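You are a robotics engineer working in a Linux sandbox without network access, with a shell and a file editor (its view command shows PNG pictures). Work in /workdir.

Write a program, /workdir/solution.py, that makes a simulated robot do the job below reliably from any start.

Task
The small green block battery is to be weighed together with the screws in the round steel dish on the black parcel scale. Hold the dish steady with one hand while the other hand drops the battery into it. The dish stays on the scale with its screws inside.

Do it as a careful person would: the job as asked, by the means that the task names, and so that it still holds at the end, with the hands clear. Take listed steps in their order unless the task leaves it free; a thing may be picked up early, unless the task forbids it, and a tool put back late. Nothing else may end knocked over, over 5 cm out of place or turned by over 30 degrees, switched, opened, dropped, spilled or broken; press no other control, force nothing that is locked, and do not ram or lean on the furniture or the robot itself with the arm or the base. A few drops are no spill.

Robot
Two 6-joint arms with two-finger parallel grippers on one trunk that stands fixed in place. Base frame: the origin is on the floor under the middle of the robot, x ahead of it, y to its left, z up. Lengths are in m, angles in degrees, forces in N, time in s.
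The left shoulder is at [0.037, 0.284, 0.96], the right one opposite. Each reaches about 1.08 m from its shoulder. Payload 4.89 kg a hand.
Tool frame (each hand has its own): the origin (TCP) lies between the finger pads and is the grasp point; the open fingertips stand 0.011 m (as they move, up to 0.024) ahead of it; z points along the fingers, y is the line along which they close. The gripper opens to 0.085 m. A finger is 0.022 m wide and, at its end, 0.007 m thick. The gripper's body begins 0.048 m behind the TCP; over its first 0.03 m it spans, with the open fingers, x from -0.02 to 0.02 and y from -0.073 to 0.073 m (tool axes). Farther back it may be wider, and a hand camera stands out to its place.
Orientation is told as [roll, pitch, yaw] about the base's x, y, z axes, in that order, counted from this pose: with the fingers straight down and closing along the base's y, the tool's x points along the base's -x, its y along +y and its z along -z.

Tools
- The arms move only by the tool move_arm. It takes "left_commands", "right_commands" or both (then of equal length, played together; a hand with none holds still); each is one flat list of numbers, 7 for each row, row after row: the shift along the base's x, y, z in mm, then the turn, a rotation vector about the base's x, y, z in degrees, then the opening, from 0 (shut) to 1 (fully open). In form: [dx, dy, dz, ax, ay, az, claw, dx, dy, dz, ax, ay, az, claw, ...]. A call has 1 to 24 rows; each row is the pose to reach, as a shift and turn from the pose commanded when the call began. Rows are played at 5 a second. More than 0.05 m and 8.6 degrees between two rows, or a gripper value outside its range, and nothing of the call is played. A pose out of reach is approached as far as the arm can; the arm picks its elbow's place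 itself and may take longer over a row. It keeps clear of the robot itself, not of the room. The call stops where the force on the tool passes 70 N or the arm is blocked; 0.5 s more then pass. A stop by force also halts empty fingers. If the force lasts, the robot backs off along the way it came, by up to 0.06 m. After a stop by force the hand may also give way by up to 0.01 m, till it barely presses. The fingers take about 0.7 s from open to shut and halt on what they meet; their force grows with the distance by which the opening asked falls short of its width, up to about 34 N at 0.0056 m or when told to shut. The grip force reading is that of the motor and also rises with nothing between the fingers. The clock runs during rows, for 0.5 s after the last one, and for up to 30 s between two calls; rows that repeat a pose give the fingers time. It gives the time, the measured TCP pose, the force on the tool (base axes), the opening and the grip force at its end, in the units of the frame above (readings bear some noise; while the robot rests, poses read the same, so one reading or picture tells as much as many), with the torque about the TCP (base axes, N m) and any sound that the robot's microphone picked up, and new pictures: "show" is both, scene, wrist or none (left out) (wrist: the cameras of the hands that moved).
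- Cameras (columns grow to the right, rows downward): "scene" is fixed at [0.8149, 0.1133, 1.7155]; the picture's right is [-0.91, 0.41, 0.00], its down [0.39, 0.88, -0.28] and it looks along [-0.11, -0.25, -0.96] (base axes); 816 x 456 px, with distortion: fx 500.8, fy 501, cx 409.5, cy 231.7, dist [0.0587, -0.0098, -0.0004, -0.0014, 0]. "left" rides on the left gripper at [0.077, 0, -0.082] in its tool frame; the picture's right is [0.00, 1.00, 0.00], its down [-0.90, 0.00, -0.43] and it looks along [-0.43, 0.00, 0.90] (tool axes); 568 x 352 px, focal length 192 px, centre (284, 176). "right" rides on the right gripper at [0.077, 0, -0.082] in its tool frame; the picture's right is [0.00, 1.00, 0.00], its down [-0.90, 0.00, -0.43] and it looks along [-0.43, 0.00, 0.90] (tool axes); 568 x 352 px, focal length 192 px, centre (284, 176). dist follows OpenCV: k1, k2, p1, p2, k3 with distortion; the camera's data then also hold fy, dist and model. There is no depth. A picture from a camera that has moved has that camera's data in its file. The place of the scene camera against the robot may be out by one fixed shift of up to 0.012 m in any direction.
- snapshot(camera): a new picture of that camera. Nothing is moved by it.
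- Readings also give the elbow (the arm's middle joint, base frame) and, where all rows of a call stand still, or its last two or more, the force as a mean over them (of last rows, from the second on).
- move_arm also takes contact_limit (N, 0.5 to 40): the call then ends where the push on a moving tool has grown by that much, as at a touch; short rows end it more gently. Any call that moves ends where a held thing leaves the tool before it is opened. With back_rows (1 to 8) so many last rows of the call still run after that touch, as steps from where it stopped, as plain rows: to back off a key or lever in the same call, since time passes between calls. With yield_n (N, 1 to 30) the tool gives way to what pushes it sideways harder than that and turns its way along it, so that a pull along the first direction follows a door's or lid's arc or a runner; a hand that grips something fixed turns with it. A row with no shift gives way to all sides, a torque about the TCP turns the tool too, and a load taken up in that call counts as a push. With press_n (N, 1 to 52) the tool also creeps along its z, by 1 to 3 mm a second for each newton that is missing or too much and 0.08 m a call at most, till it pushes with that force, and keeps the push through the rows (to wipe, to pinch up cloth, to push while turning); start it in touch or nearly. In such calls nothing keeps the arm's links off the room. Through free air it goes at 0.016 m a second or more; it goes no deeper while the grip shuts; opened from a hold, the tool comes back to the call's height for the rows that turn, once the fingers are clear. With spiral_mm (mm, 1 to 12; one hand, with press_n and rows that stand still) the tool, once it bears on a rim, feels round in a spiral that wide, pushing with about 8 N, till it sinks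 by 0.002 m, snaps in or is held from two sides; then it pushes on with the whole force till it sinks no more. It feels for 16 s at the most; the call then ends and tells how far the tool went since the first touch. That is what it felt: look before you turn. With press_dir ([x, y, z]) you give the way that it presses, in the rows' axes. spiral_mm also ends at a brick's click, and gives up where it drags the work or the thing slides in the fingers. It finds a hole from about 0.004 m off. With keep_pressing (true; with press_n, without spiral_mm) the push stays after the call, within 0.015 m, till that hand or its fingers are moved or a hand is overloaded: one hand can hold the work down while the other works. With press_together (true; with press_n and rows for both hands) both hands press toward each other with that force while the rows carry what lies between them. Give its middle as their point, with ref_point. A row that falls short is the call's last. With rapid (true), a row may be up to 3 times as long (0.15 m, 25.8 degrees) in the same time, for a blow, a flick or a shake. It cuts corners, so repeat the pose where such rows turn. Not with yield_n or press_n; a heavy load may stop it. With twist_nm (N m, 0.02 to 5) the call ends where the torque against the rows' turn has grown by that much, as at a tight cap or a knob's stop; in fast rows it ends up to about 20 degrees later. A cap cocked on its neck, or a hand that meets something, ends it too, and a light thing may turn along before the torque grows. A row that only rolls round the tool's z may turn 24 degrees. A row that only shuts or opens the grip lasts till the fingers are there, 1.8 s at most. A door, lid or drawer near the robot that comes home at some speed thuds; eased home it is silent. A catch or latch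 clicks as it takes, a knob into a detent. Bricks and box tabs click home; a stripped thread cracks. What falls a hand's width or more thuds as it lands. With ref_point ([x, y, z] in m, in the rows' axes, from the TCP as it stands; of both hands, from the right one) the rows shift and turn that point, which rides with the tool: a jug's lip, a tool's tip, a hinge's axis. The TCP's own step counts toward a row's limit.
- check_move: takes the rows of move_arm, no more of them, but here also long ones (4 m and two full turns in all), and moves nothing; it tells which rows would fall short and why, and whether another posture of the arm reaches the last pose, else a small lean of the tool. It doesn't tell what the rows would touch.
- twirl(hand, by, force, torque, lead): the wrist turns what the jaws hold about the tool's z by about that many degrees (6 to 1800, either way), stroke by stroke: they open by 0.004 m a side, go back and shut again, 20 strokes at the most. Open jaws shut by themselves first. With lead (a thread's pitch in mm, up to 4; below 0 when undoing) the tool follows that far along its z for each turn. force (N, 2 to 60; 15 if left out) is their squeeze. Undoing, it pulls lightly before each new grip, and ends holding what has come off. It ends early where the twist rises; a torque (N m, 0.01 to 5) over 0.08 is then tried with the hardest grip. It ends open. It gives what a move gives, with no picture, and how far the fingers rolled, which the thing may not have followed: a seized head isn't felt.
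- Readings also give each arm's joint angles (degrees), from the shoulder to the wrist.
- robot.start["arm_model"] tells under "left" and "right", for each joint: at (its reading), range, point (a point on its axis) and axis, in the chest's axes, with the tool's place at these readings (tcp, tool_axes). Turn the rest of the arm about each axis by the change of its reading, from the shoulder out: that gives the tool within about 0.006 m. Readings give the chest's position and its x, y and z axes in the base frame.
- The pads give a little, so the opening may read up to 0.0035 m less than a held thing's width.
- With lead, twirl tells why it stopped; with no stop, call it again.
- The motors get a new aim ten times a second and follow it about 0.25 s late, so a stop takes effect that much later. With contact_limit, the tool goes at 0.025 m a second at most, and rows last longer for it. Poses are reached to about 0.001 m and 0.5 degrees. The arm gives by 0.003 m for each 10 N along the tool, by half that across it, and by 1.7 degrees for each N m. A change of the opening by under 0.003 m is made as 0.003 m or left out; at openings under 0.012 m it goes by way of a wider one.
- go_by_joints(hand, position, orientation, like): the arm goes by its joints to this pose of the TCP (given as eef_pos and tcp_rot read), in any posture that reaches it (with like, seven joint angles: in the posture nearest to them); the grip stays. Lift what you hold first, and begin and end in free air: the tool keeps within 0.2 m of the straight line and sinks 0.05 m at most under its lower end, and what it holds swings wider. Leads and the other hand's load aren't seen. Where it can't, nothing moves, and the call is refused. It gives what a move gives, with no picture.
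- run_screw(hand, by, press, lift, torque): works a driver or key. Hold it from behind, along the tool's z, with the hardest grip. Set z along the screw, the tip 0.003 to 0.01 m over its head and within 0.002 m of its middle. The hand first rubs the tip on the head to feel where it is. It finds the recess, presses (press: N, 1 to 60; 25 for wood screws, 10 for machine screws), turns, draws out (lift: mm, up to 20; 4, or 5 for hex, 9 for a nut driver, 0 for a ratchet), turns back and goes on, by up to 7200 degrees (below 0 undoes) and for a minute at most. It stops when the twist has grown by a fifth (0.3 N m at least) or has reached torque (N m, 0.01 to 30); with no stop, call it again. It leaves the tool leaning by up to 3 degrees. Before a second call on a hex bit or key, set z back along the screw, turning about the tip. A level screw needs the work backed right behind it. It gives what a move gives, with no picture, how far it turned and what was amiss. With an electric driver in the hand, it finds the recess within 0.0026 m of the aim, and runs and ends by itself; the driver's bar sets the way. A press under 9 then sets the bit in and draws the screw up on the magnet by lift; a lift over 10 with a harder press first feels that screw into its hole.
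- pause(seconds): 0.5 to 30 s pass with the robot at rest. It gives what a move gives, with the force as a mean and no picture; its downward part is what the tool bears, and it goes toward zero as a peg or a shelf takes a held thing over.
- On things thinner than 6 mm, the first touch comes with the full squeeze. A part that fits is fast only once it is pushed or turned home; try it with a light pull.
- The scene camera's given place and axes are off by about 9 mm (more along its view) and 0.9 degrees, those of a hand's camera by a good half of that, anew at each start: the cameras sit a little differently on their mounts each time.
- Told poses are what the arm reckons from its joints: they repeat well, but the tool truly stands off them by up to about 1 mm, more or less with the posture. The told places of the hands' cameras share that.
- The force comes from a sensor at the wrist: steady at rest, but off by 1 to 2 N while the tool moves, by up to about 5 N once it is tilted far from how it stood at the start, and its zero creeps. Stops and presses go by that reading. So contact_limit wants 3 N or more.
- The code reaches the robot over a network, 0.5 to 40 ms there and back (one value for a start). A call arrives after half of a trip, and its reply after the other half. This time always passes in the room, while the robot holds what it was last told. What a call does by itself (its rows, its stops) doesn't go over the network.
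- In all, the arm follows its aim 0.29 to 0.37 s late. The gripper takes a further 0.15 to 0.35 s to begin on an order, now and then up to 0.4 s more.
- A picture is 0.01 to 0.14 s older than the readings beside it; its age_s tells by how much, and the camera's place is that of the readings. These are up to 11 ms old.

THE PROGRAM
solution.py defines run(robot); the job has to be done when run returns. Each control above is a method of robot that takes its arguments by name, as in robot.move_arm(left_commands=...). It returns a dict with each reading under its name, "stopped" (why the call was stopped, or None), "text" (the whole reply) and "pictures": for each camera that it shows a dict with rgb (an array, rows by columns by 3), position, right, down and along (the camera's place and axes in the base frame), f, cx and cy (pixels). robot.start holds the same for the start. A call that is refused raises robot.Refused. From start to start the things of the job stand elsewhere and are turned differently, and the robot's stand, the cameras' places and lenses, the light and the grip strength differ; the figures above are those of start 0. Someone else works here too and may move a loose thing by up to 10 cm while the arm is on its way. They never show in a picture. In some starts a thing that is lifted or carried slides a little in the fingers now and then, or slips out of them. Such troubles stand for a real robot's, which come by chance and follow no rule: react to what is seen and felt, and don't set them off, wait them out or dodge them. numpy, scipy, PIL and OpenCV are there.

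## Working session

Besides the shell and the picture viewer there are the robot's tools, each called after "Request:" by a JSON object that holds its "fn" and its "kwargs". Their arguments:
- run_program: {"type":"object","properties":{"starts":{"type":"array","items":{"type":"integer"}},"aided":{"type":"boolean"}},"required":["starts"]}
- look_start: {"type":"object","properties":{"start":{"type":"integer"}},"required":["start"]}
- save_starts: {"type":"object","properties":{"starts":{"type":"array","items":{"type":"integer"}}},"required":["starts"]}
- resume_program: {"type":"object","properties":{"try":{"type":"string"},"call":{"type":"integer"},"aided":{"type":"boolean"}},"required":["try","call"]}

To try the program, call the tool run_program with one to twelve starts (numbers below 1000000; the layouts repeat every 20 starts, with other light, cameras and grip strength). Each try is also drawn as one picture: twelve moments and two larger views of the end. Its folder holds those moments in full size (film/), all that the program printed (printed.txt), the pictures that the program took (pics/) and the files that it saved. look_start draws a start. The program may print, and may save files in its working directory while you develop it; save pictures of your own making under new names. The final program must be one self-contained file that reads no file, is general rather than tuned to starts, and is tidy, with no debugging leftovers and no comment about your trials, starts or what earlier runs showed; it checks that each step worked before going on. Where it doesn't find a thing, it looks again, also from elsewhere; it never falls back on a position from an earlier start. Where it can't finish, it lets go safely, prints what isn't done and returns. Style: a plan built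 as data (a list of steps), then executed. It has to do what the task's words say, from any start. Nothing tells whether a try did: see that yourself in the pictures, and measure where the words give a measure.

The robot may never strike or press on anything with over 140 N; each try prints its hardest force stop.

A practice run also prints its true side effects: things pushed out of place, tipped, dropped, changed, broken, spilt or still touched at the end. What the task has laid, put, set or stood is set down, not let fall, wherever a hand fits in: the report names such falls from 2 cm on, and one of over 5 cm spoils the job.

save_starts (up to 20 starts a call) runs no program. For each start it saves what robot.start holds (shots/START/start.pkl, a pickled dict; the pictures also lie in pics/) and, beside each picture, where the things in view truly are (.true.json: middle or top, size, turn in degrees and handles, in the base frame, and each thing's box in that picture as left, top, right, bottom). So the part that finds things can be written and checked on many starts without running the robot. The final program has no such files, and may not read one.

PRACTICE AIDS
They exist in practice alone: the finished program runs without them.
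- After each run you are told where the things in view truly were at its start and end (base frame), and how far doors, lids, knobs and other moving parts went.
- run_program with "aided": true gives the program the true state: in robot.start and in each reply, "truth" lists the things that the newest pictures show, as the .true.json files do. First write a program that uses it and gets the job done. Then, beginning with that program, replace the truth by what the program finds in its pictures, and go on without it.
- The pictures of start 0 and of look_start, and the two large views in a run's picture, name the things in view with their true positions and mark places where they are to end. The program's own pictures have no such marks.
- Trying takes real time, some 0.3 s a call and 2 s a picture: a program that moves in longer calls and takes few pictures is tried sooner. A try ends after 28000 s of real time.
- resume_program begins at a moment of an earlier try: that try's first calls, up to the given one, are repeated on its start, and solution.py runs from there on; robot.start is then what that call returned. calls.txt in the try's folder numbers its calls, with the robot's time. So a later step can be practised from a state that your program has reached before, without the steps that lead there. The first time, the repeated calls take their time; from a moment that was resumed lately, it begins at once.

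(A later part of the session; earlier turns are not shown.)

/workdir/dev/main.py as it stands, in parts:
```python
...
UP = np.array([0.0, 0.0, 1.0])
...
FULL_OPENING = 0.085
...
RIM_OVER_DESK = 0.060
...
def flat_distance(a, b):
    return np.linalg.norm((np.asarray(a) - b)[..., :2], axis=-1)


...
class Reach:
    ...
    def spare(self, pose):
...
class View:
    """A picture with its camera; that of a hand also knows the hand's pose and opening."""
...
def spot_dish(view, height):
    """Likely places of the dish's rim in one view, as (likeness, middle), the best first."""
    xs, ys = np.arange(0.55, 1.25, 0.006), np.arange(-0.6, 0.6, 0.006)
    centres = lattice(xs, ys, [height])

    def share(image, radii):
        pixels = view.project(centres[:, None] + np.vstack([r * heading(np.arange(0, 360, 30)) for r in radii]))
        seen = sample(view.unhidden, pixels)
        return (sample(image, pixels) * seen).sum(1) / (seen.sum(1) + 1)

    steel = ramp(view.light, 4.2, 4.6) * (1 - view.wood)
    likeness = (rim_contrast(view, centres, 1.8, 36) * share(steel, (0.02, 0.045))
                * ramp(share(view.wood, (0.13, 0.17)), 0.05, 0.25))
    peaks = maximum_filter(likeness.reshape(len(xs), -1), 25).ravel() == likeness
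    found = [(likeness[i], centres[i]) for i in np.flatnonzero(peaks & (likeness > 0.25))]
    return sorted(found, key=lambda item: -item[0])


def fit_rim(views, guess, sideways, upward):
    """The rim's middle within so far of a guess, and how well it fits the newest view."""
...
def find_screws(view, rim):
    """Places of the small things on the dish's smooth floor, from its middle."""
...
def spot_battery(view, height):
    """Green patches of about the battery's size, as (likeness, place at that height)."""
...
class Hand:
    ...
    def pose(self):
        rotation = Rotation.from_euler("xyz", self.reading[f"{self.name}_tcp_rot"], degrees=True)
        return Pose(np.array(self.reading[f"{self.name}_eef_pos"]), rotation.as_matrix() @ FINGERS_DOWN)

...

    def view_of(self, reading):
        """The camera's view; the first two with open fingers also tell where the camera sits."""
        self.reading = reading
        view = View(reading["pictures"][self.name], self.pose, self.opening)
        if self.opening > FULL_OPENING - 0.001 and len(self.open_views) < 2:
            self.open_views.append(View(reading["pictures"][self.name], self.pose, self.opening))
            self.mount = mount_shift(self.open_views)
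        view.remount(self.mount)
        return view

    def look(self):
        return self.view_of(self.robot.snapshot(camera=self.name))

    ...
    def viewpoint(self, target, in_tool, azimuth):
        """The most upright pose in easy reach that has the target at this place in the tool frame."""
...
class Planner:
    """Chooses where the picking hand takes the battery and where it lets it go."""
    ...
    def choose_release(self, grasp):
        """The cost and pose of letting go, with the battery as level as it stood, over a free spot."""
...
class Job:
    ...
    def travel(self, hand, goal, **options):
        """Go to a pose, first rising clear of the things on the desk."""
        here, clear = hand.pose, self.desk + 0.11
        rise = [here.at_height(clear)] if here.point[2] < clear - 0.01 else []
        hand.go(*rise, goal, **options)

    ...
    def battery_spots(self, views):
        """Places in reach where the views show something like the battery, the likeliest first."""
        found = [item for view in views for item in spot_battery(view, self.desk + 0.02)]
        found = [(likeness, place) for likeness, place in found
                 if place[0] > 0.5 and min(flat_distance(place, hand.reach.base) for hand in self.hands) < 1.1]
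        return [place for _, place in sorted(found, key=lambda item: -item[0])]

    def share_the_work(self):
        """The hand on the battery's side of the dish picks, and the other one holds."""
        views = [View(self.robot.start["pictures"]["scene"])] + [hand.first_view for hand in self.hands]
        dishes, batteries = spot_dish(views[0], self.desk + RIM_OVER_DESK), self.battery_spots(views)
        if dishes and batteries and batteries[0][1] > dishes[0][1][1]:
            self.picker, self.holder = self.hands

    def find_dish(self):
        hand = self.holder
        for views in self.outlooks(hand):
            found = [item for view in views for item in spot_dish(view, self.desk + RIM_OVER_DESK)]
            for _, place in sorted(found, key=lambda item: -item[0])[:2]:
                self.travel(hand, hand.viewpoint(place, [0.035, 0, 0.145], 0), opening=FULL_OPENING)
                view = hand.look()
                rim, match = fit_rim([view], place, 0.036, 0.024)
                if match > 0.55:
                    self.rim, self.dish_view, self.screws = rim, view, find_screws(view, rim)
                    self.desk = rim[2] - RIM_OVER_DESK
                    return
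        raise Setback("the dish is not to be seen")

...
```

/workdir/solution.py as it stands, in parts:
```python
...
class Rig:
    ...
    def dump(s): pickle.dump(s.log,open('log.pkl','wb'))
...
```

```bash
            hand.grip(max(opening, hand.asked_opening))
            hand.move(hand.pose.backed(HOVER), step=0.02)

    def let_go_of_dish(self):
        self.let_go(self.holder, PINCH_OPENING)

    def let_go_of_battery(self):
        self.let_go(self.picker, self.picker.opening + 2 * RELEASE_ROOM)

    def check_result(self):
        view = self.holder.look()
        rim, match = fit_rim([view], self.rim, 0.021, 0.0)
        if match < 0.45 or flat_distance(rim, self.rim) > 0.02 or not self.lies_in_dish([view]):
            raise Setback("the dish is not seen in its place with the battery inside")

    def withdraw(self):
        for hand in self.hands:
            away = -0.12 * heading(hand.reach.azimuth(hand.pose.point)) + 0.03 * hand.side * heading(90.0)
            hand.move(hand.pose.shifted(away).at_height(max(hand.pose.point[2], self.desk + 0.22)))


class Step(NamedTuple):
    name: str
    do: Callable
    undo: Callable = None       # frees the hand after a setback
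    resume: Callable = None     # the step to go on from after a setback
    fetches: bool = False       # not needed once the battery lies in the dish


PLAN = [
    Step("share the work between the hands", Job.share_the_work),
    Step("find the dish", Job.find_dish),
    Step("hold the dish by its rim", Job.hold_dish, Job.let_go_of_dish, Job.find_dish),
    Step("find the battery", Job.find_battery),
    Step("pick up the battery", Job.pick_battery, Job.let_go_of_battery, Job.find_battery, True),
    Step("carry the battery over the dish", Job.carry_battery, Job.let_go_of_battery, Job.find_battery, True),
    Step("drop the battery into the dish", Job.drop_battery, Job.let_go_of_battery, Job.find_battery, True),
    Step("see the battery lie in the dish", Job.see_battery_in_dish, None, Job.find_battery, True),
    Step("let go of the dish", Job.let_go_of_dish),
    Step("check the result", Job.check_result),
    Step("take the hands clear", Job.withdraw),
]
MOST_SETBACKS = 10


def run(robot):
    job = Job(robot)
    index = setbacks = 0
    while index < len(PLAN):
        step = PLAN[index]
        try:
            if not (step.fetches and job.battery_in_dish):
                step.do(job)
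            index += 1
        except (Setback, robot.Refused) as trouble:
            print(f"Could not {step.name}: {trouble}.")
            setbacks += 1
            if step.undo:
                step.undo(job)
            if step.resume is None or setbacks > MOST_SETBACKS:
                job.let_go_of_battery()
                job.let_go_of_dish()
                job.withdraw()
                print("Not done: " + "; ".join(later.name for later in PLAN[index:-1]) + ".")
                return
            index = [earlier.do for earlier in PLAN].index(step.resume)
    print("Done: the battery lies in the dish on the scale.")
E
cat > t2.py <<'E'
from common import load,save,json
from main import *
import time,sys
class R: pass
for i in range(60):
    s,t=load(i); r=R(); r.start=s
    t0=time.time();job=Job(r);t1=time.time()
    views=[View(s['pictures']['scene'])]+[h.first_view for h in job.hands]
    d=np.array(t['steel parts dish']['centre']);b=np.array(t['block battery']['centre'])
    o=[[(round(float(l),2),int(flat_distance(p,d)*1000)) for l,p in spot_dish(v,.81)[:3]] for v in views];t2=time.time()
    bb=[[(round(float(l),2),int(flat_distance(p,b)*1000)) for l,p in spot_battery(v,.77) if p[0]>.5 and min(flat_distance(p,h.reach.base) for h in job.hands)<1.1] for v in views]
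    print(i,o,'|',bb,'%.1f %.1f'%(t1-t0,t2-t1))
print(vars(job.picker.reach),vars(job.holder.reach))
E
python3 t2.py
```

```text
0 [[(0.72, 2), (0.4, 194), (0.39, 535)], [(0.8, 2)], [(0.31, 248), (0.27, 496), (0.26, 382)]] | [[(1.0, 2)], [(0.93, 2)], [(0.28, 717), (1.0, 2)]] 0.6 1.2
1 [[(0.84, 18), (0.31, 146)], [(0.82, 6)], [(0.4, 261), (0.36, 166), (0.31, 496)]] | [[(1.0, 17)], [(0.99, 5), (0.82, 425)], [(1.0, 1), (0.89, 409)]] 0.5 1.3
2 [[(0.89, 15), (0.28, 269), (0.28, 158)], [(0.73, 7), (0.69, 368), (0.46, 111)], [(0.69, 9), (0.25, 327)]] | [[(0.94, 11)], [(0.94, 192)], [(0.16, 762), (0.92, 3)]] 0.5 1.1
3 [[(0.87, 16), (0.25, 215)], [(0.81, 2), (0.25, 502)], [(0.39, 523)]] | [[(1.0, 13)], [(0.93, 4), (0.79, 292)], [(0.18, 730), (1.0, 8)]] 0.5 1.2
4 [[(0.62, 18)], [(0.41, 171), (0.32, 10)], []] | [[(0.99, 21)], [(0.8, 27), (0.95, 335)], [(1.0, 3), (0.34, 316)]] 0.5 1.2
5 [[(0.65, 8), (0.28, 167)], [(0.76, 10), (0.43, 166)], [(0.27, 241)]] | [[(0.88, 9)], [], [(0.75, 3), (0.88, 407)]] 0.5 1.2
6 [[(0.92, 24), (0.32, 505), (0.32, 227)], [(0.89, 2), (0.41, 160), (0.41, 144)], [(0.6, 4), (0.53, 228), (0.39, 521)]] | [[(1.0, 21)], [(0.93, 7), (0.42, 124)], [(0.29, 685), (0.98, 8)]] 0.5 1.2
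7 [[(0.8, 32), (0.37, 589), (0.36, 159)], [(0.82, 4), (0.38, 165), (0.35, 124)], [(0.3, 425), (0.27, 495), (0.27, 380)]] | [[(1.0, 36)], [(0.88, 4)], [(0.12, 805), (1.0, 10)]] 0.5 1.1
8 [[(0.9, 16), (0.44, 173), (0.38, 177)], [(0.6, 11), (0.35, 136)], [(0.32, 494), (0.31, 242), (0.3, 425)]] | [[(0.14, 346), (1.0, 15)], [(0.96, 7), (0.24, 317)], [(0.14, 783), (1.0, 12)]] 0.5 1.2
9 [[(0.53, 19)], [(0.45, 166), (0.42, 6), (0.41, 650)], [(0.65, 6), (0.5, 273)]] | [[(0.46, 23)], [(0.99, 2)], [(0.2, 909), (1.0, 4), (0.14, 484)]] 0.5 1.2
10 [[(0.9, 20), (0.34, 168), (0.34, 510)], [(0.78, 8), (0.29, 549), (0.26, 157)], []] | [[(1.0, 24)], [(0.97, 5)], [(1.0, 5), (0.12, 269)]] 0.5 1.2
11 [[(0.88, 38), (0.31, 549)], [(0.56, 7), (0.51, 484), (0.45, 137)], [(0.47, 246), (0.42, 165), (0.25, 382)]] | [[(0.17, 801), (1.0, 40)], [(0.92, 8), (0.29, 307)], [(0.98, 3), (0.45, 325)]] 0.5 1.2
12 [[(0.87, 14), (0.37, 197), (0.37, 253)], [(0.68, 2), (0.39, 174), (0.29, 125)], [(0.36, 243), (0.31, 3), (0.31, 163)]] | [[(0.85, 16)], [(0.13, 315)], [(0.76, 9), (0.58, 294)]] 0.5 1.2
13 [[(0.89, 30), (0.39, 188), (0.33, 213)], [(0.75, 7)], [(0.66, 12), (0.53, 235), (0.49, 528)]] | [[(1.0, 32)], [(0.85, 8), (0.42, 420)], [(0.24, 867)]] 0.5 1.1
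14 [[(0.89, 24)], [(0.74, 4), (0.43, 154), (0.4, 95)], [(0.35, 520), (0.3, 533), (0.28, 4)]] | [[(1.0, 31)], [], [(1.0, 11)]] 0.4 1.2
15 [[(0.93, 18), (0.37, 174), (0.35, 245)], [(0.8, 2), (0.34, 165), (0.34, 110)], [(0.43, 267), (0.42, 496), (0.39, 133)]] | [[(0.6, 335), (1.0, 21)], [], [(1.0, 0), (0.87, 407)]] 0.5 1.1
16 [[(0.65, 24)], [(0.79, 16), (0.41, 184), (0.35, 230)], [(0.35, 494), (0.28, 407)]] | [[(1.0, 25)], [(0.92, 11)], [(1.0, 2), (0.38, 264)]] 0.5 1.2
17 [[(0.55, 18), (0.3, 207), (0.27, 216)], [(0.85, 10), (0.44, 121), (0.36, 158)], [(0.27, 393), (0.26, 345)]] | [[(1.0, 18)], [(0.95, 2), (0.6, 346)], [(0.2, 839), (1.0, 7), (0.41, 357)]] 0.5 1.1
18 [[(0.89, 12), (0.32, 536), (0.32, 253)], [(0.71, 7)], [(0.46, 254), (0.26, 394), (0.25, 130)]] | [[(1.0, 11)], [(0.92, 6)], [(0.13, 675), (1.0, 3)]] 0.5 1.2
19 [[(0.9, 10)], [(0.82, 10), (0.4, 208), (0.39, 104)], [(0.38, 484)]] | [[(0.81, 6)], [(1.0, 9), (0.88, 361)], [(1.0, 6)]] 0.5 1.2
20 [[(0.87, 12), (0.37, 527), (0.27, 275)], [(0.87, 6), (0.43, 379), (0.43, 161)], [(0.5, 259), (0.27, 549)]] | [[(0.15, 717), (1.0, 12)], [(0.91, 10), (0.39, 289)], [(1.0, 6), (0.48, 275)]] 0.4 1.2
21 [[(0.5, 18), (0.35, 234), (0.33, 223)], [(0.51, 14), (0.44, 164), (0.3, 451)], [(0.46, 253), (0.44, 141), (0.37, 543)]] | [[(1.0, 14)], [(0.99, 4), (0.95, 367)], [(0.24, 879), (1.0, 2), (0.89, 410)]] 0.5 1.2
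22 [[(0.86, 23), (0.34, 196), (0.3, 292)], [(0.77, 1), (0.28, 531)], [(0.32, 6)]] | [[(0.94, 23)], [], [(0.92, 6), (0.13, 209)]] 0.5 1.2
23 [[(0.72, 10), (0.26, 179)], [(0.79, 2), (0.35, 540), (0.26, 531)], [(0.25, 377)]] | [[(1.0, 9)], [(0.94, 25)], [(0.27, 726), (1.0, 4)]] 0.5 1.2
24 [[(0.56, 14)], [(0.44, 2), (0.44, 162)], [(0.47, 257), (0.41, 164), (0.27, 541)]] | [[(0.98, 18)], [(0.92, 5)], [(1.0, 5), (0.43, 327)]] 0.5 1.2
25 [[(0.9, 27), (0.35, 174), (0.33, 270)], [(0.31, 8)], [(0.3, 258), (0.3, 10), (0.25, 390)]] | [[(0.92, 25)], [], [(0.81, 19)]] 0.5 1.1
26 [[(0.82, 14), (0.49, 193), (0.43, 269)], [(0.48, 14)], [(0.53, 8)]] | [[(1.0, 13), (0.8, 128)], [], [(0.95, 2)]] 0.5 1.2
27 [[(0.88, 8), (0.37, 271), (0.36, 187)], [(0.75, 10), (0.26, 323)], [(0.52, 498), (0.46, 246), (0.38, 119)]] | [[(1.0, 9)], [], [(0.18, 794), (0.96, 4), (0.23, 313)]] 0.4 1.2
28 [[(0.9, 17), (0.41, 205), (0.4, 280)], [(0.82, 2)], []] | [[(1.0, 15)], [(0.9, 16)], [(1.0, 7)]] 0.5 1.2
29 [[(0.61, 12), (0.41, 201), (0.34, 220)], [(0.43, 168), (0.34, 4), (0.3, 151)], []] | [[(0.8, 12)], [(0.99, 12)], [(1.0, 2)]] 0.4 1.2
30 [[(0.85, 22), (0.45, 213), (0.44, 280)], [(0.8, 5), (0.45, 218), (0.42, 170)], [(0.37, 16), (0.33, 497), (0.27, 412)]] | [[(1.0, 16)], [(0.93, 7)], [(1.0, 3), (0.74, 243)]] 0.5 1.2
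31 [[(0.89, 22)], [(0.87, 6), (0.31, 162), (0.31, 127)], [(0.67, 1), (0.53, 228), (0.33, 520)]] | [[(1.0, 18)], [(0.83, 11)], [(0.24, 849), (0.83, 5)]] 0.5 1.2
32 [[(0.46, 22)], [(0.67, 10), (0.28, 515)], [(0.76, 2), (0.38, 273)]] | [[(0.86, 24)], [], [(0.76, 11), (0.89, 317)]] 0.4 1.2
33 [[(0.79, 20), (0.39, 519), (0.29, 239)], [(0.79, 10), (0.38, 152)], [(0.28, 396)]] | [[(1.0, 19)], [(0.93, 1), (0.88, 394)], [(0.27, 847), (1.0, 11)]] 0.5 1.3
34 [[(0.77, 23), (0.38, 249), (0.33, 188)], [(0.63, 8)], [(0.36, 499), (0.31, 12)]] | [[(1.0, 26)], [(0.95, 410)], [(0.99, 3), (0.86, 376)]] 0.5 1.2
35 [[(0.91, 7), (0.34, 192), (0.28, 197)], [(0.53, 10), (0.48, 169), (0.37, 119)], [(0.51, 254), (0.36, 133), (0.27, 544)]] | [[(1.0, 7)], [(0.96, 3)], [(0.23, 920), (0.86, 9), (0.45, 426)]] 0.5 1.1
36 [[(0.46, 36), (0.29, 189)], [(0.76, 2), (0.37, 125), (0.25, 523)], [(0.48, 8), (0.4, 258), (0.29, 498)]] | [[(1.0, 15)], [(0.94, 3)], [(0.34, 739), (1.0, 1), (0.24, 290)]] 0.5 1.1
37 [[(0.81, 12), (0.45, 199), (0.31, 207)], [(0.83, 4), (0.33, 217), (0.26, 520)], [(0.53, 9), (0.47, 265), (0.32, 554)]] | [[(1.0, 16)], [], [(1.0, 0), (0.64, 354)]] 0.5 1.3
38 [[(0.85, 30)], [(0.8, 4), (0.27, 161), (0.26, 492)], [(0.67, 19)]] | [[(1.0, 30)], [(0.92, 3), (0.77, 265)], [(1.0, 3)]] 0.5 1.2
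39 [[(0.61, 12), (0.25, 158)], [(0.78, 6), (0.51, 387), (0.37, 134)], [(0.36, 11), (0.33, 492)]] | [[(0.77, 13)], [(1.0, 8), (0.8, 397)], [(1.0, 4)]] 0.5 1.2
40 [[(0.78, 26), (0.33, 499), (0.27, 231)], [(0.58, 6), (0.54, 404), (0.45, 170)], [(0.68, 2), (0.52, 267), (0.28, 538)]] | [[(0.11, 663), (1.0, 33)], [(0.9, 6), (0.4, 260)], [(0.27, 725), (1.0, 5), (0.12, 287)]] 0.5 1.3
41 [[(0.83, 10), (0.4, 190), (0.32, 514)], [(0.82, 408), (0.76, 2), (0.45, 167)], [(0.52, 6), (0.29, 251)]] | [[(0.25, 430), (1.0, 7)], [(1.0, 6)], [(0.92, 5), (0.89, 414)]] 0.5 1.1
42 [[(0.58, 1), (0.27, 534)], [(0.82, 6), (0.29, 168)], [(0.35, 267), (0.34, 13)]] | [[(0.97, 6)], [(0.95, 226)], [(0.93, 7)]] 0.5 1.2
43 [[(0.88, 17)], [(0.8, 4), (0.41, 549), (0.39, 126)], []] | [[(1.0, 16)], [(0.95, 4), (0.94, 290)], [(1.0, 3), (0.89, 252)]] 0.5 1.2
44 [[(0.9, 8), (0.39, 181), (0.38, 172)], [(0.69, 11)], [(0.68, 2), (0.3, 522), (0.27, 223)]] | [[(0.16, 336), (1.0, 4)], [(0.9, 3), (0.39, 297)], [(0.17, 748), (1.0, 11)]] 0.5 1.2
45 [[(0.91, 22), (0.32, 569), (0.28, 245)], [(0.86, 4), (0.52, 386), (0.44, 134)], [(0.34, 248), (0.26, 4), (0.25, 496)]] | [[(0.92, 19)], [(0.63, 437)], [(0.78, 14), (0.84, 401)]] 0.5 1.2
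46 [[(0.76, 14), (0.42, 188), (0.38, 269)], [], [(0.64, 8)]] | [[(1.0, 11), (0.58, 117)], [], [(0.16, 672), (1.0, 7)]] 0.5 1.2
47 [[(0.87, 8), (0.32, 177)], [(0.79, 8)], [(0.52, 243), (0.4, 153), (0.28, 528)]] | [[(1.0, 8)], [], [(0.17, 787), (0.97, 8)]] 0.5 1.3
48 [[(0.85, 17), (0.25, 146)], [(0.76, 4), (0.47, 219), (0.41, 117)], [(0.3, 538), (0.28, 428), (0.26, 494)]] | [[(1.0, 14), (0.77, 310)], [(0.75, 13)], [(0.22, 764), (1.0, 13)]] 0.6 1.3
49 [[(0.9, 1), (0.43, 536), (0.32, 245)], [(0.57, 10)], [(0.26, 399), (0.26, 360)]] | [[(0.81, 5)], [(0.99, 2), (0.12, 444)], [(0.88, 0), (0.63, 467)]] 0.5 1.3
50 [[(0.85, 24), (0.38, 537), (0.31, 250)], [(0.27, 512)], [(0.5, 262), (0.49, 4), (0.29, 542)]] | [[(1.0, 25)], [(0.84, 18)], [(0.23, 672), (1.0, 4), (0.17, 257)]] 0.4 1.3
51 [[(0.9, 13)], [(0.79, 7)], [(0.25, 396)]] | [[(1.0, 14)], [], []] 0.5 1.2
52 [[(0.49, 11)], [(0.43, 6), (0.4, 159), (0.4, 622)], [(0.69, 7), (0.32, 210)]] | [[(0.87, 12)], [], [(0.65, 2), (0.11, 347)]] 0.5 1.3
53 [[(0.61, 6)], [], [(0.25, 398)]] | [[(1.0, 6)], [], [(1.0, 10)]] 0.5 1.2
54 [[(0.65, 10)], [(0.43, 5)], []] | [[(1.0, 15)], [], []] 0.4 1.2
55 [[(0.89, 22), (0.26, 147), (0.26, 150)], [(0.8, 6)], [(0.48, 517), (0.47, 261), (0.45, 162)]] | [[(0.24, 920), (1.0, 20)], [(0.21, 448)], [(0.33, 934), (0.93, 5), (0.21, 439)]] 0.5 1.2
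56 [[(0.65, 4)], [(0.73, 5), (0.25, 526)], [(0.48, 516), (0.48, 260), (0.47, 145)]] | [[(1.0, 7)], [(0.92, 18), (0.95, 324)], [(0.22, 740), (1.0, 6)]] 0.5 1.2
57 [[(0.86, 41), (0.44, 232), (0.4, 299)], [(0.81, 1), (0.45, 159)], [(0.48, 512), (0.44, 254), (0.42, 127)]] | [[(0.21, 890), (1.0, 41)], [(0.94, 3), (0.94, 373)], [(1.0, 3)]] 0.5 1.2
58 [[(0.84, 7)], [(0.83, 4), (0.4, 170), (0.38, 222)], []] | [[(1.0, 4)], [(0.94, 5)], [(0.17, 685), (1.0, 5)]] 0.5 1.2
59 [[(0.82, 3), (0.32, 164), (0.27, 419)], [(0.79, 2), (0.78, 387), (0.38, 170)], [(0.72, 8)]] | [[(0.79, 3)], [(1.0, 4)], [(0.9, 4), (0.43, 369)]] 0.5 1.3
{'base': array([ 0.059816, -0.420012,  0.9601  ]), 'length': np.float64(0.8169852813168198), 'offset': np.float64(0.13405028536201122), 'wrist': np.float64(0.10004020400160793), 'hand': np.float64(0.2421005400000218)} {'base': array([0.059984, 0.419988, 0.9601  ]), 'length': np.float64(0.81696177632825), 'offset': np.float64(-0.13395858535834315), 'wrist': np.float64(0.09995938399677518), 'hand': np.float64(0.24205565999822637)}
```

```bash
cd /workdir/dev; python3 - <<'E'
s=open('main.py').read()
s=s.replace('''    """Likely places of the dish's rim in one view, as (likeness, middle), the best first."""''','''    """Places where a view shows something like the dish's rim, as (likeness, middle)."""''')
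s=s.replace('''    found = [(likeness[i], centres[i]) for i in np.flatnonzero(peaks & (likeness > 0.25))]
    return sorted(found, key=lambda item: -item[0])
''','''    return [(likeness[i], centres[i]) for i in np.flatnonzero(peaks & (likeness > 0.25))]


def ranked(sightings):
    """The distinct places among (likeness, place) pairs; those that several views back come first."""
    def backing(sighting):
        return sighting[0] + sum(likeness ** 2 for likeness, place in sightings
                                 if flat_distance(place, sighting[1]) < 0.05)

    places = []
    for _, place in sorted(sightings, key=backing, reverse=True):
        if all(flat_distance(place, other) > 0.05 for other in places):
            places.append(place)
    return places
''')
s=s.replace('''        found = [item for view in views for item in spot_battery(view, self.desk + 0.02)]
        found = [(likeness, place) for likeness, place in found
                 if place[0] > 0.5 and min(flat_distance(place, hand.reach.base) for hand in self.hands) < 1.1]
        return [place for _, place in sorted(found, key=lambda item: -item[0])]
''','''        places = ranked([sighting for view in views for sighting in spot_battery(view, self.desk + 0.02)])
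        return [place for place in places
                if place[0] > 0.5 and min(flat_distance(place, hand.reach.base) for hand in self.hands) < 1.11]

    def dish_spots(self, views):
        return ranked([sighting for view in views for sighting in spot_dish(view, self.desk + RIM_OVER_DESK)])
''')
s=s.replace('''        dishes, batteries = spot_dish(views[0], self.desk + RIM_OVER_DESK), self.battery_spots(views)
        if dishes and batteries and batteries[0][1] > dishes[0][1][1]:''','''        dishes, batteries = self.dish_spots(views), self.battery_spots(views)
        if dishes and batteries and batteries[0][1] > dishes[0][1]:''')
s=s.replace('''            found = [item for view in views for item in spot_dish(view, self.desk + RIM_OVER_DESK)]
            for _, place in sorted(found, key=lambda item: -item[0])[:2]:
                self.travel(hand, hand.viewpoint(place, [0.035, 0, 0.145], 0), opening=FULL_OPENING)
                view = hand.look()
                rim, match = fit_rim([view], place, 0.036, 0.024)
                if match > 0.55:
                    self.rim, self.dish_view, self.screws = rim, view, find_screws(view, rim)
                    self.desk = rim[2] - RIM_OVER_DESK
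                    return
''','''            for place in self.dish_spots(views)[:2]:
                self.travel(hand, hand.viewpoint(place, [0.035, 0, 0.145], 0), opening=FULL_OPENING)
                view = hand.look()
                for seen in self.dish_spots([view])[:1]:
                    rim, match = fit_rim([view], seen, 0.015, 0.024)
                    if match > 0.55:
                        self.rim, self.dish_view, self.screws = rim, view, find_screws(view, rim)
                        self.desk = rim[2] - RIM_OVER_DESK
                        return
''')
open('main.py','w').write(s)
E
cat > hook.py <<'E'


# ---- development logging
import pickle as _pickle, time as _time
_LOG=[];_TRUE={}
def _note(r):
    for t in r.get('truth') or []:
        if t['name'] in ('steel parts dish','block battery'): _TRUE[t['name']]=t
class _Proxy:
    def __init__(s,r): s._r=r; s.start=r.start; s.Refused=r.Refused; _LOG.append(('start',{},r.start)); _note(r.start)
    def __getattr__(s,n):
        f=getattr(s._r,n)
        def g(**k):
            r=f(**k); _LOG.append((n,k,r)); _note(r)
            h=[x for x in ('left','right') if x+'_commands' in k]
            if h:
                h=h[0]; print('   #%d'%(len(_LOG)-1),r['clock'],h,r[h+'_eef_pos'],r[h+'_tcp_rot'],'F',r[h+'_wrist_force'],'o',r[h+'_opening'],'elb',r[h+'_joint angles'][3],r['stopped'] or '',[l for l in r['text'].split('\n') if 'sound' in l or 'hear' in l or 'short' in l] or '')
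            else: print('   #%d'%(len(_LOG)-1),n,k)
            return r
        return g
def _wrap(name,show):
    f=globals()[name]
    def g(*a,**k):
        t=_time.process_time();r=f(*a,**k);print('      ',name,show(r),'%.1fs'%(_time.process_time()-t));return r
    globals()[name]=g
def _err(p,n,dz):
    t=_TRUE.get(n)
    return None if t is None else (np.round((p-t['centre']-dz*UP)*1000,1).tolist(),t['yaw'],t['tilt'])
_wrap('fit_rim',lambda r:(r[0].round(4).tolist(),round(float(r[1]),2),'err',_err(r[0],'steel parts dish',.021)))
_wrap('fit_battery',lambda r:(r[0].centre.round(4).tolist(),round(float(r[0].yaw),1),r[0].size,round(float(r[1]),2),'err',_err(r[0].centre,'block battery',-.0015)))
_wrap('mount_shift',lambda r:(r*1000).round(1))
_wrap('find_screws',lambda r:(r[:,:2]*1000).round().tolist())
def _named(step):
    print('==',step.name)
_cg=Planner.choose_grasp
def _choose(s,b,v):
    t=_time.process_time();g=_cg(s,b,v);c,p=s.choose_release(g)
    print('       grasp az %.0f width %.4f tilt %.0f spare %.3f'%(g.azimuth,g.width,np.degrees(np.arccos(-g.pose.axes[2,2])),s.reach.spare(g.pose)),'release cost %.2f spare %.3f'%(c,s.reach.spare(p)),(p.point-s.rim).round(3),'%.1fs'%(_time.process_time()-t));return g
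Planner.choose_grasp=_choose
_run=run
def run(robot):
    try: _run(_Proxy(robot))
    finally: _pickle.dump(_LOG,open('log.pkl','wb'))
E
cat main.py hook.py > ../solution.py
```

```text
(no output)
```

Request:
{"fn": "run_program", "kwargs": {"starts": [1,5,7], "aided": true}}

```text
start 1: the program crashed; ended at 2 s after 2 calls; force stops 0; side effects: none; picture: runs/005_start1/film.png
truly, at the start (base frame, m): steel parts dish middle [0.898, 0.1, 0.789], turned -90.0 degrees; block battery middle [0.801, -0.078, 0.774], turned 82.0 degrees; parcel scale tare button middle [0.794, 0.045, 0.769], slid to -0.0 (shut 0.0, open 0.002); case screw middle [0.88, 0.088, 0.786], turned 10.0 degrees; case screw middle [0.908, 0.12, 0.786], turned -70.0 degrees; parcel scale middle [0.88, 0.1, 0.759], turned -90.0 degrees
truly, at the end (base frame, m): steel parts dish middle [0.898, 0.1, 0.789], turned -90.0 degrees; block battery middle [0.801, -0.078, 0.774], turned 82.0 degrees; parcel scale tare button middle [0.794, 0.045, 0.769], slid to -0.0 (shut 0.0, open 0.002); case screw middle [0.88, 0.088, 0.786], turned 10.0 degrees; case screw middle [0.908, 0.12, 0.786], turned -70.0 degrees; parcel scale middle [0.88, 0.1, 0.759], turned -90.0 degrees
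truly, parts that move: parcel scale tare button slides from 0 (shut) to 2 (open) mm: -0 at the start, -0 to -0 on the way, -0 at the end
       mount_shift [2.1 0.3 2.2] 0.4s
       mount_shift [8.1 1.8 0. ] 0.3s
   #1 snapshot {'camera': 'scene'}
   #2 snapshot {'camera': 'left'}
Traceback (most recent call last):
  File "solution.py", line 890, in run
    try: _run(_Proxy(robot))
         ~~~~^^^^^^^^^^^^^^^
  File "solution.py", line 834, in run
    step.do(job)
    ~~~~~~~^^^^^
  File "solution.py", line 647, in find_dish
    for views in self.outlooks(hand):
                 ~~~~~~~~~~~~~^^^^^^
  File "solution.py", line 622, in outlooks
    yield [self.scene(), hand.look()]
                         ~~~~~~~~~^^
  File "solution.py", line 454, in look
    return self.view_of(self.robot.snapshot(camera=self.name))
           ~~~~~~~~~~~~^^^^^^^^^^^^^^^^^^^^^^^^^^^^^^^^^^^^^^^
  File "solution.py", line 446, in view_of
    view = View(reading["pictures"][self.name], self.pose, self.opening)
                                                ^^^^^^^^^
  File "solution.py", line 436, in pose
    rotation = Rotation.from_euler("xyz", self.reading[f"{self.name}_tcp_rot"], degrees=True)
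                                          ~~~~~~~~~~~~^^^^^^^^^^^^^^^^^^^^^^^^
KeyError: 'left_tcp_rot'

start 5: the program crashed; ended at 2 s after 2 calls; force stops 0; side effects: none; picture: runs/005_start5/film.png
truly, at the start (base frame, m): steel parts dish middle [0.948, 0.1, 0.789], turned -90.0 degrees; block battery middle [1.029, -0.015, 0.774], turned 0.0 degrees; parcel scale tare button middle [0.844, 0.045, 0.769], slid to -0.0 (shut 0.0, open 0.002); parcel scale middle [0.93, 0.1, 0.759], turned -90.0 degrees
truly, at the end (base frame, m): steel parts dish middle [0.948, 0.1, 0.789], turned -90.0 degrees; block battery middle [1.029, -0.015, 0.774], turned 0.0 degrees; parcel scale tare button middle [0.844, 0.045, 0.769], slid to -0.0 (shut 0.0, open 0.002); parcel scale middle [0.93, 0.1, 0.759], turned -90.0 degrees
truly, parts that move: parcel scale tare button slides from 0 (shut) to 2 (open) mm: -0 at the start, -0 to -0 on the way, -0 at the end
       mount_shift [ 2.1 -1.8 -0.5] 0.4s
       mount_shift [-1.2 -2.7 -4.9] 0.2s
   #1 snapshot {'camera': 'scene'}
   #2 snapshot {'camera': 'left'}
Traceback (most recent call last):
  File "solution.py", line 890, in run
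    try: _run(_Proxy(robot))
         ~~~~^^^^^^^^^^^^^^^
  File "solution.py", line 834, in run
    step.do(job)
    ~~~~~~~^^^^^
  File "solution.py", line 647, in find_dish
    for views in self.outlooks(hand):
                 ~~~~~~~~~~~~~^^^^^^
  File "solution.py", line 622, in outlooks
    yield [self.scene(), hand.look()]
                         ~~~~~~~~~^^
  File "solution.py", line 454, in look
    return self.view_of(self.robot.snapshot(camera=self.name))
           ~~~~~~~~~~~~^^^^^^^^^^^^^^^^^^^^^^^^^^^^^^^^^^^^^^^
  File "solution.py", line 446, in view_of
    view = View(reading["pictures"][self.name], self.pose, self.opening)
                                                ^^^^^^^^^
  File "solution.py", line 436, in pose
    rotation = Rotation.from_euler("xyz", self.reading[f"{self.name}_tcp_rot"], degrees=True)
                                          ~~~~~~~~~~~~^^^^^^^^^^^^^^^^^^^^^^^^
KeyError: 'left_tcp_rot'

start 7: the program crashed; ended at 2 s after 2 calls; force stops 0; side effects: none; picture: runs/005_start7/film.png
truly, at the start (base frame, m): steel parts dish middle [0.998, 0.1, 0.789], turned -90.0 degrees; block battery middle [0.964, -0.16, 0.774], turned 62.0 degrees
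truly, at the end (base frame, m): steel parts dish middle [0.998, 0.1, 0.789], turned -90.0 degrees; block battery middle [0.964, -0.16, 0.774], turned 62.0 degrees
       mount_shift [-3.3  0.6  7.6] 0.3s
       mount_shift [ 0.   1.8 -6.5] 0.3s
   #1 snapshot {'camera': 'scene'}
   #2 snapshot {'camera': 'left'}
Traceback (most recent call last):
  File "solution.py", line 890, in run
    try: _run(_Proxy(robot))
         ~~~~^^^^^^^^^^^^^^^
  File "solution.py", line 834, in run
    step.do(job)
    ~~~~~~~^^^^^
  File "solution.py", line 647, in find_dish
    for views in self.outlooks(hand):
                 ~~~~~~~~~~~~~^^^^^^
  File "solution.py", line 622, in outlooks
    yield [self.scene(), hand.look()]
                         ~~~~~~~~~^^
  File "solution.py", line 454, in look
    return self.view_of(self.robot.snapshot(camera=self.name))
           ~~~~~~~~~~~~^^^^^^^^^^^^^^^^^^^^^^^^^^^^^^^^^^^^^^^
  File "solution.py", line 446, in view_of
    view = View(reading["pictures"][self.name], self.pose, self.opening)
                                                ^^^^^^^^^
  File "solution.py", line 436, in pose
    rotation = Rotation.from_euler("xyz", self.reading[f"{self.name}_tcp_rot"], degrees=True)
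                                          ~~~~~~~~~~~~^^^^^^^^^^^^^^^^^^^^^^^^
KeyError: 'left_tcp_rot'
```

```bash
cd /workdir/dev; python3 - <<'E'
s=open('main.py').read()
s=s.replace('''        self.reading = reading
        view = View(reading["pictures"][self.name], self.pose, self.opening)
        if self.opening > FULL_OPENING - 0.001 and len(self.open_views) < 2:
            self.open_views.append(View(reading["pictures"][self.name], self.pose, self.opening))
''','''        picture = reply["pictures"][self.name]
        view = View(picture, self.pose, self.opening)
        if (self.opening > FULL_OPENING - 0.001 and len(self.open_views) < 2
                and all(flat_distance(view.position, other.position) > 0.03 for other in self.open_views)):
            self.open_views.append(View(picture, self.pose, self.opening))
''')
s=s.replace('''    def view_of(self, reading):
        """The camera's view; the first two with open fingers also tell where the camera sits."""''','''    def view_of(self, reply):
        """The camera's view; the first two distinct ones with open fingers also tell where the camera sits."""''')
open('main.py','w').write(s)
E
cat main.py hook.py > ../solution.py
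```

```text
(no output)
```

Request:
{"fn": "run_program", "kwargs": {"starts": [1,5,7], "aided": true}}

```text
start 1: the program ran to its end; ended at 49 s after 37 calls; force stops 0; side effects: none; picture: runs/006_start1/film.png
truly, at the start (base frame, m): steel parts dish middle [0.898, 0.1, 0.789], turned -90.0 degrees; block battery middle [0.801, -0.078, 0.774], turned 82.0 degrees; parcel scale tare button middle [0.794, 0.045, 0.769], slid to -0.0 (shut 0.0, open 0.002); case screw middle [0.88, 0.088, 0.786], turned 10.0 degrees; case screw middle [0.908, 0.12, 0.786], turned -70.0 degrees; parcel scale middle [0.88, 0.1, 0.759], turned -90.0 degrees
truly, at the end (base frame, m): steel parts dish middle [0.9, 0.101, 0.789], turned -89.0 degrees; block battery middle [0.861, 0.081, 0.806], turned 122.0 degrees; parcel scale tare button middle [0.794, 0.045, 0.769], slid to -0.0 (shut 0.0, open 0.002); case screw middle [0.882, 0.089, 0.786], turned 11.0 degrees; case screw middle [0.909, 0.121, 0.786], turned -69.0 degrees; case screw middle [0.92, 0.084, 0.786], turned 126.0 degrees; parcel scale middle [0.88, 0.1, 0.759], turned -90.0 degrees; hard drive middle [1.092, 0.165, 0.76], turned -88.0 degrees; patch lead middle [1.102, 0.359, 0.753]; hard drive middle [1.093, 0.034, 0.76], turned -91.0 degrees; hard drive middle [1.092, -0.095, 0.76], turned -89.0 degrees; cross screwdriver middle [1.035, -0.255, 0.765], turned -86.0 degrees; right patch plug middle [1.168, 0.26, 0.757], turned -90.0 degrees
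truly, parts that move: parcel scale tare button slides from 0 (shut) to 2 (open) mm: -0 at the start, -0 to -0 on the way, -0 at the end; label print button slides from 0 (shut) to 2 (open) mm: -0 at the start, -0 to -0 on the way, -0 at the end; dock clone button slides from 0 (shut) to 2 (open) mm: -0 at the start, -0 to -0 on the way, -0 at the end; cable test button slides from 0 (shut) to 2 (open) mm: -0 at the start, -0 to -0 on the way, -0 at the end; dock test button slides from 0 (shut) to 2 (open) mm: -0 at the start, -0 to -0 on the way, -0 at the end
attery ([0.8033, -0.0771, 0.7668], 82.0, (0.026, 0.0175, 0.045), 0.78, 'err', ([2.3, 0.9, -5.7], 82.0, 0)) 0.1s
       grasp az -8 width 0.0260 tilt 15 spare 0.160 release cost 1.46 spare 0.035 [-0.029 -0.033  0.015] 1.0s
   #18 22.2 right [0.7864, -0.075, 0.8424] [0.2, -15.3, -7.8] F [0.6, 0.3, -0.6] o 0.0541 elb 74.9  
   #19 snapshot {'camera': 'right'}
       fit_battery ([0.8032, -0.0776, 0.7672], 84.3, (0.026, 0.0175, 0.045), 0.88, 'err', ([2.2, 0.4, -5.3], 82.0, 0)) 0.4s
       grasp az -6 width 0.0260 tilt 15 spare 0.162 release cost 1.46 spare 0.035 [-0.029 -0.033  0.015] 0.9s
   #20 24.7 right [0.7897, -0.0762, 0.8276] [-0.3, -14.7, -5.6] F [0.3, 0.0, -0.7] o 0.0541 elb 74.5  
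   #21 27.4 right [0.8015, -0.0775, 0.7842] [0.1, -15.2, -5.7] F [0.4, 0.2, -0.5] o 0.0541 elb 73.6  
   #22 snapshot {'camera': 'right'}
       fit_battery ([0.8034, -0.0784, 0.7685], 80.3, (0.026, 0.0175, 0.045), 0.94, 'err', ([2.4, -0.4, -4.0], 82.0, 0)) 0.0s
   #23 29.6 right [0.8014, -0.0776, 0.7843] [0.1, -15.2, -5.7] F [0.4, 0.2, 0.3] o 0.0264 elb 73.6  
   #24 32.7 right [0.8603, 0.081, 0.8714] [0.0, -15.1, 31.8] F [0.4, -0.2, -1.5] o 0.0264 elb 33.2  
   #25 33.8 right [0.8595, 0.08, 0.8723] [0.0, -15.1, 31.8] F [0.5, 0.2, -1.8] o 0.0264 elb 33.6  
   #26 pause {'seconds': 0.5}
   #27 37.7 right [0.8593, 0.0805, 0.8259] [0.3, -15.5, 31.7] F [0.6, 0.2, -0.2] o 0.0264 elb 36.8 stopped in row 3 (right hand): the force on the tool changed by as much as was asked; the commanded pose now lies on the row's line, as far along as the tool got 
   #28 38.8 right [0.8597, 0.0804, 0.8276] [0.4, -15.5, 31.7] F [0.3, 0.4, -1.8] o 0.0264 elb 36.7  
   #29 40.0 right [0.8596, 0.0804, 0.8277] [0.4, -15.5, 31.7] F [0.4, 0.4, -1.2] o 0.0403 elb 36.7  
   #30 42.1 right [0.8464, 0.0719, 0.9256] [0.4, -15.5, 31.7] F [0.5, 0.1, -1.8] o 0.0403 elb 36.7  
   #31 snapshot {'camera': 'left'}
   #32 snapshot {'camera': 'right'}
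   #33 43.9 left [0.8994, 0.1764, 0.8164] [-20.1, 0.0, -0.2] F [0.1, 0.2, 0.3] o 0.036 elb 47.2  
   #34 45.6 left [0.8995, 0.1965, 0.8728] [-20.1, 0.0, -0.2] F [0.0, -0.5, -0.2] o 0.036 elb 45.4  
   #35 snapshot {'camera': 'left'}
       fit_rim ([0.9004, 0.1026, 0.8084], 0.84, 'err', ([0.4, 1.6, -1.6], -89.0, 0)) 0.0s
   #36 47.5 left [0.7832, 0.2576, 0.9686] [-20.1, 0.0, -0.1] F [0.4, -0.2, -0.4] o 0.036 elb 72.3  
   #37 49.4 right [0.7441, -0.0223, 0.9683] [0.4, -15.5, 31.7] F [0.7, 0.3, -1.5] o 0.0403 elb 73.7  
Done: the battery lies in the dish on the scale.

start 5: the program ran to its end; ended at 39 s after 61 calls; force stops 0; side effects: none; picture: runs/006_start5/film.png
truly, at the start (base frame, m): steel parts dish middle [0.948, 0.1, 0.789], turned -90.0 degrees; block battery middle [1.029, -0.015, 0.774], turned 0.0 degrees; parcel scale tare button middle [0.844, 0.045, 0.769], slid to -0.0 (shut 0.0, open 0.002); parcel scale middle [0.93, 0.1, 0.759], turned -90.0 degrees
truly, at the end (base frame, m): steel parts dish middle [0.949, 0.1, 0.789], turned -89.0 degrees; block battery middle [1.029, -0.015, 0.774], turned 0.0 degrees; parcel scale tare button middle [0.844, 0.045, 0.769], slid to -0.0 (shut 0.0, open 0.002); case screw middle [0.959, 0.12, 0.786], turned -69.0 degrees; case screw middle [0.931, 0.088, 0.786], turned 11.0 degrees; parcel scale middle [0.93, 0.1, 0.759], turned -90.0 degrees; case screw middle [0.969, 0.082, 0.786], turned 126.0 degrees; cross screwdriver middle [1.085, -0.255, 0.765], turned -86.0 degrees; hard drive middle [1.142, -0.095, 0.76], turned -89.0 degrees; hard drive middle [1.143, 0.034, 0.76], turned -91.0 degrees; usb stick middle [1.15, -0.27, 0.754], turned -80.0 degrees; hard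 drive middle [1.142, 0.165, 0.76], turned -89.0 degrees; dock clone button middle [1.209, -0.185, 0.777], slid to -0.0 (shut 0.0, open 0.002); patch lead middle [1.153, 0.359, 0.753]; dock test button middle [1.209, -0.23, 0.777], slid to -0.0 (shut 0.0, open 0.002); dock erase button middle [1.209, -0.275, 0.777], slid to -0.0 (shut 0.0, open 0.002)
truly, parts that move: parcel scale tare button slides from 0 (shut) to 2 (open) mm: -0 at the start, -0 to -0 on the way, -0 at the end; label print button slides from 0 (shut) to 2 (open) mm: -0 at the start, -0 to -0 on the way, -0 at the end; dock clone button slides from 0 (shut) to 2 (open) mm: -0 at the start, -0 to -0 on the way, -0 at the end; cable test button slides from 0 (shut) to 2 (open) mm: -0 at the start, -0 to -0 on the way, -0 at the end; dock test button slides from 0 (shut) to 2 (open) mm: -0 at the start, -0 to -0 on the way, -0 at the end; dock erase button slides from 0 (shut) to 2 (open) mm: -0 at the start, -0 to -0 on the way, -0 at the end
.9808, -0.0302, 0.8845] [0.0, -30.0, 23.0] F [-0.2, -0.7, -1.0] o 0.0853 elb 31.6  
   #41 snapshot {'camera': 'right'}
       fit_battery ([1.0391, -0.0096, 0.7625], 199.3, (0.047, 0.0175, 0.026), 0.78, 'err', ([10.1, 5.4, -10.0], 0.0, 0)) 0.2s
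Could not pick up the battery: no grasp of the battery is in reach.
   #42 snapshot {'camera': 'scene'}
   #43 snapshot {'camera': 'right'}
   #44 28.4 right [0.981, -0.0291, 0.8846] [0.0, -30.0, 23.0] F [-0.4, -0.6, -1.1] o 0.0853 elb 31.3  
   #45 snapshot {'camera': 'right'}
       fit_battery ([1.0393, -0.0101, 0.7625], 19.2, (0.047, 0.0175, 0.026), 0.77, 'err', ([10.3, 4.9, -10.0], 0.0, 0)) 0.2s
Could not pick up the battery: no grasp of the battery is in reach.
   #46 snapshot {'camera': 'scene'}
   #47 snapshot {'camera': 'right'}
   #48 29.8 right [0.9797, -0.0299, 0.8844] [0.0, -30.0, 23.0] F [-0.9, -1.5, -0.7] o 0.0853 elb 32.0  
   #49 snapshot {'camera': 'right'}
       fit_battery ([1.0395, -0.0095, 0.7625], 19.3, (0.047, 0.0175, 0.026), 0.78, 'err', ([10.5, 5.5, -10.0], 0.0, 0)) 0.2s
Could not pick up the battery: no grasp of the battery is in reach.
   #50 snapshot {'camera': 'scene'}
   #51 snapshot {'camera': 'right'}
   #52 31.1 right [0.9809, -0.0299, 0.8849] [0.0, -30.0, 23.0] F [-0.5, -0.9, -0.9] o 0.0853 elb 31.5  
   #53 snapshot {'camera': 'right'}
       fit_battery ([1.0391, -0.0095, 0.7625], 199.4, (0.047, 0.0175, 0.026), 0.77, 'err', ([10.1, 5.5, -10.0], 0.0, 0)) 0.2s
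Could not pick up the battery: no grasp of the battery is in reach.
   #54 snapshot {'camera': 'scene'}
   #55 snapshot {'camera': 'right'}
   #56 32.4 right [0.9809, -0.0298, 0.8849] [0.0, -30.0, 23.0] F [-0.2, -0.9, -1.1] o 0.0853 elb 31.5  
   #57 snapshot {'camera': 'right'}
       fit_battery ([1.039, -0.0096, 0.7626], 19.6, (0.047, 0.0175, 0.026), 0.77, 'err', ([10.0, 5.4, -9.9], 0.0, 0)) 0.2s
Could not pick up the battery: no grasp of the battery is in reach.
   #58 33.9 left [0.9472, 0.1761, 0.8175] [-20.2, -4.8, 1.6] F [-0.1, 0.9, -0.1] o 0.036 elb 37.2  
   #59 35.5 left [0.942, 0.1966, 0.8739] [-20.2, -4.8, 1.6] F [0.1, 0.9, -0.5] o 0.036 elb 37.8  
   #60 37.3 left [0.8258, 0.2557, 0.9705] [-20.1, -4.6, 1.7] F [-0.2, 0.6, -0.3] o 0.036 elb 67.8  
   #61 39.1 right [0.8705, -0.1076, 0.9704] [0.0, -30.1, 23.0] F [0.4, -1.2, -0.7] o 0.0853 elb 69.8  
Not done: pick up the battery; carry the battery over the dish; drop the battery into the dish; see the battery lie in the dish; let go of the dish; check the result.

start 7: the program ran to its end; ended at 48 s after 36 calls; force stops 0; side effects: none; picture: runs/006_start7/film.png
truly, at the start (base frame, m): steel parts dish middle [0.998, 0.1, 0.789], turned -90.0 degrees; block battery middle [0.964, -0.16, 0.774], turned 62.0 degrees
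truly, at the end (base frame, m): steel parts dish middle [0.998, 0.099, 0.789], turned -90.0 degrees; block battery middle [0.958, 0.091, 0.806], turned 59.0 degrees; parcel scale tare button middle [0.894, 0.045, 0.769], slid to -0.0 (shut 0.0, open 0.002); case screw middle [0.98, 0.087, 0.786], turned 10.0 degrees; case screw middle [1.008, 0.119, 0.786], turned -70.0 degrees; parcel scale middle [0.98, 0.1, 0.759], turned -90.0 degrees; case screw middle [1.018, 0.081, 0.786], turned 125.0 degrees; hard drive middle [1.192, 0.165, 0.76], turned -89.0 degrees; patch lead middle [1.203, 0.359, 0.753]; hard drive middle [1.192, -0.095, 0.76], turned -89.0 degrees; cross screwdriver middle [1.135, -0.255, 0.765], turned -86.0 degrees; hard drive middle [1.193, 0.034, 0.76], turned -91.0 degrees
truly, parts that move: parcel scale tare button slides from 0 (shut) to 2 (open) mm: -0 at the start, -0 to -0 on the way, -0 at the end; dock clone button slides from 0 (shut) to 2 (open) mm: -0 at the start, -0 to -0 on the way, -0 at the end; label print button slides from 0 (shut) to 2 (open) mm: -0 at the start, -0 to -0 on the way, -0 at the end; cable test button slides from 0 (shut) to 2 (open) mm: -0 at the start, -0 to -0 on the way, -0 at the end; dock test button slides from 0 (shut) to 2 (open) mm: -0 at the start, -0 to -0 on the way, -0 at the end; dock erase button slides from 0 (shut) to 2 (open) mm: -0 at the start, -0 to -0 on the way, -0 at the end
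t {'camera': 'scene'}
   #15 snapshot {'camera': 'right'}
   #16 18.9 right [0.9427, -0.1923, 0.8914] [0.1, -10.0, 14.5] F [0.5, -0.6, 0.2] o 0.0851 elb 36.5  
   #17 snapshot {'camera': 'right'}
       mount_shift [-0.3  1.8 -5.9] 0.4s
       fit_battery ([0.9682, -0.1574, 0.767], 51.1, (0.026, 0.0175, 0.045), 0.78, 'err', ([4.2, 2.6, -5.5], 62.0, 0)) 0.2s
       grasp az 51 width 0.0175 tilt 45 spare 0.103 release cost 1.64 spare 0.026 [-0.012 -0.036  0.013] 0.7s
   #18 22.6 right [0.9385, -0.1938, 0.8251] [0.1, -45.0, 51.0] F [1.5, -2.8, -0.4] o 0.0451 elb 67.7  
   #19 snapshot {'camera': 'right'}
       fit_battery ([0.9665, -0.158, 0.7712], 51.6, (0.026, 0.0175, 0.045), 0.89, 'err', ([2.5, 2.0, -1.3], 62.0, 0)) 0.4s
       grasp az 52 width 0.0175 tilt 45 spare 0.105 release cost 1.64 spare 0.026 [-0.012 -0.036  0.013] 1.1s
   #20 25.4 right [0.944, -0.1867, 0.8188] [-0.5, -44.9, 51.9] F [1.2, -3.1, 0.0] o 0.0451 elb 65.9  
   #21 28.1 right [0.9632, -0.1621, 0.7859] [0.2, -44.9, 51.4] F [0.9, -3.6, -0.2] o 0.0451 elb 58.7  
   #22 snapshot {'camera': 'right'}
       fit_battery ([0.9664, -0.1568, 0.7725], 55.7, (0.026, 0.0175, 0.045), 0.93, 'err', ([2.4, 3.2, -0.0], 62.0, 0)) 0.0s
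   #23 30.0 right [0.9632, -0.1621, 0.786] [0.2, -44.9, 51.5] F [1.0, -3.4, 0.3] o 0.0176 elb 58.7  
   #24 33.9 right [0.956, 0.0892, 0.871] [0.3, -45.4, 58.7] F [1.1, -3.5, -0.9] o 0.0176 elb 27.2  
   #25 34.9 right [0.9569, 0.0898, 0.871] [0.5, -44.9, 58.6] F [0.6, -3.5, -1.2] o 0.0176 elb 26.0  
   #26 pause {'seconds': 0.5}
   #27 38.7 right [0.9564, 0.0893, 0.8215] [-0.2, -44.7, 59.0] F [0.7, -3.2, -0.4] o 0.0176 elb 26.5  
   #28 40.0 right [0.9564, 0.0893, 0.8215] [-0.2, -44.7, 59.0] F [0.9, -3.1, -0.1] o 0.0317 elb 26.5  
   #29 42.0 right [0.9347, 0.0536, 0.9041] [-0.2, -44.7, 59.0] F [1.3, -3.2, -0.7] o 0.0317 elb 42.4  
   #30 snapshot {'camera': 'left'}
   #31 snapshot {'camera': 'right'}
   #32 43.3 left [0.9937, 0.1746, 0.8172] [-21.0, -14.3, 5.0] F [-0.4, -1.1, 0.7] o 0.0361 elb 33.9  
   #33 44.7 left [0.9783, 0.1943, 0.8716] [-21.0, -14.3, 5.0] F [0.1, -2.4, 0.1] o 0.0361 elb 40.0  
   #34 snapshot {'camera': 'left'}
       fit_rim ([0.9964, 0.0984, 0.81], 0.76, 'err', ([-1.6, -0.6, 0.0], -90.0, 0)) 0.0s
   #35 46.6 left [0.8617, 0.2532, 0.9706] [-21.0, -14.4, 5.0] F [-0.1, -1.8, 1.0] o 0.0361 elb 70.7  
   #36 48.4 right [0.8287, -0.034, 0.9693] [-0.2, -44.8, 59.0] F [1.3, -2.7, -0.7] o 0.0317 elb 77.5  
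Done: the battery lies in the dish on the scale.
```

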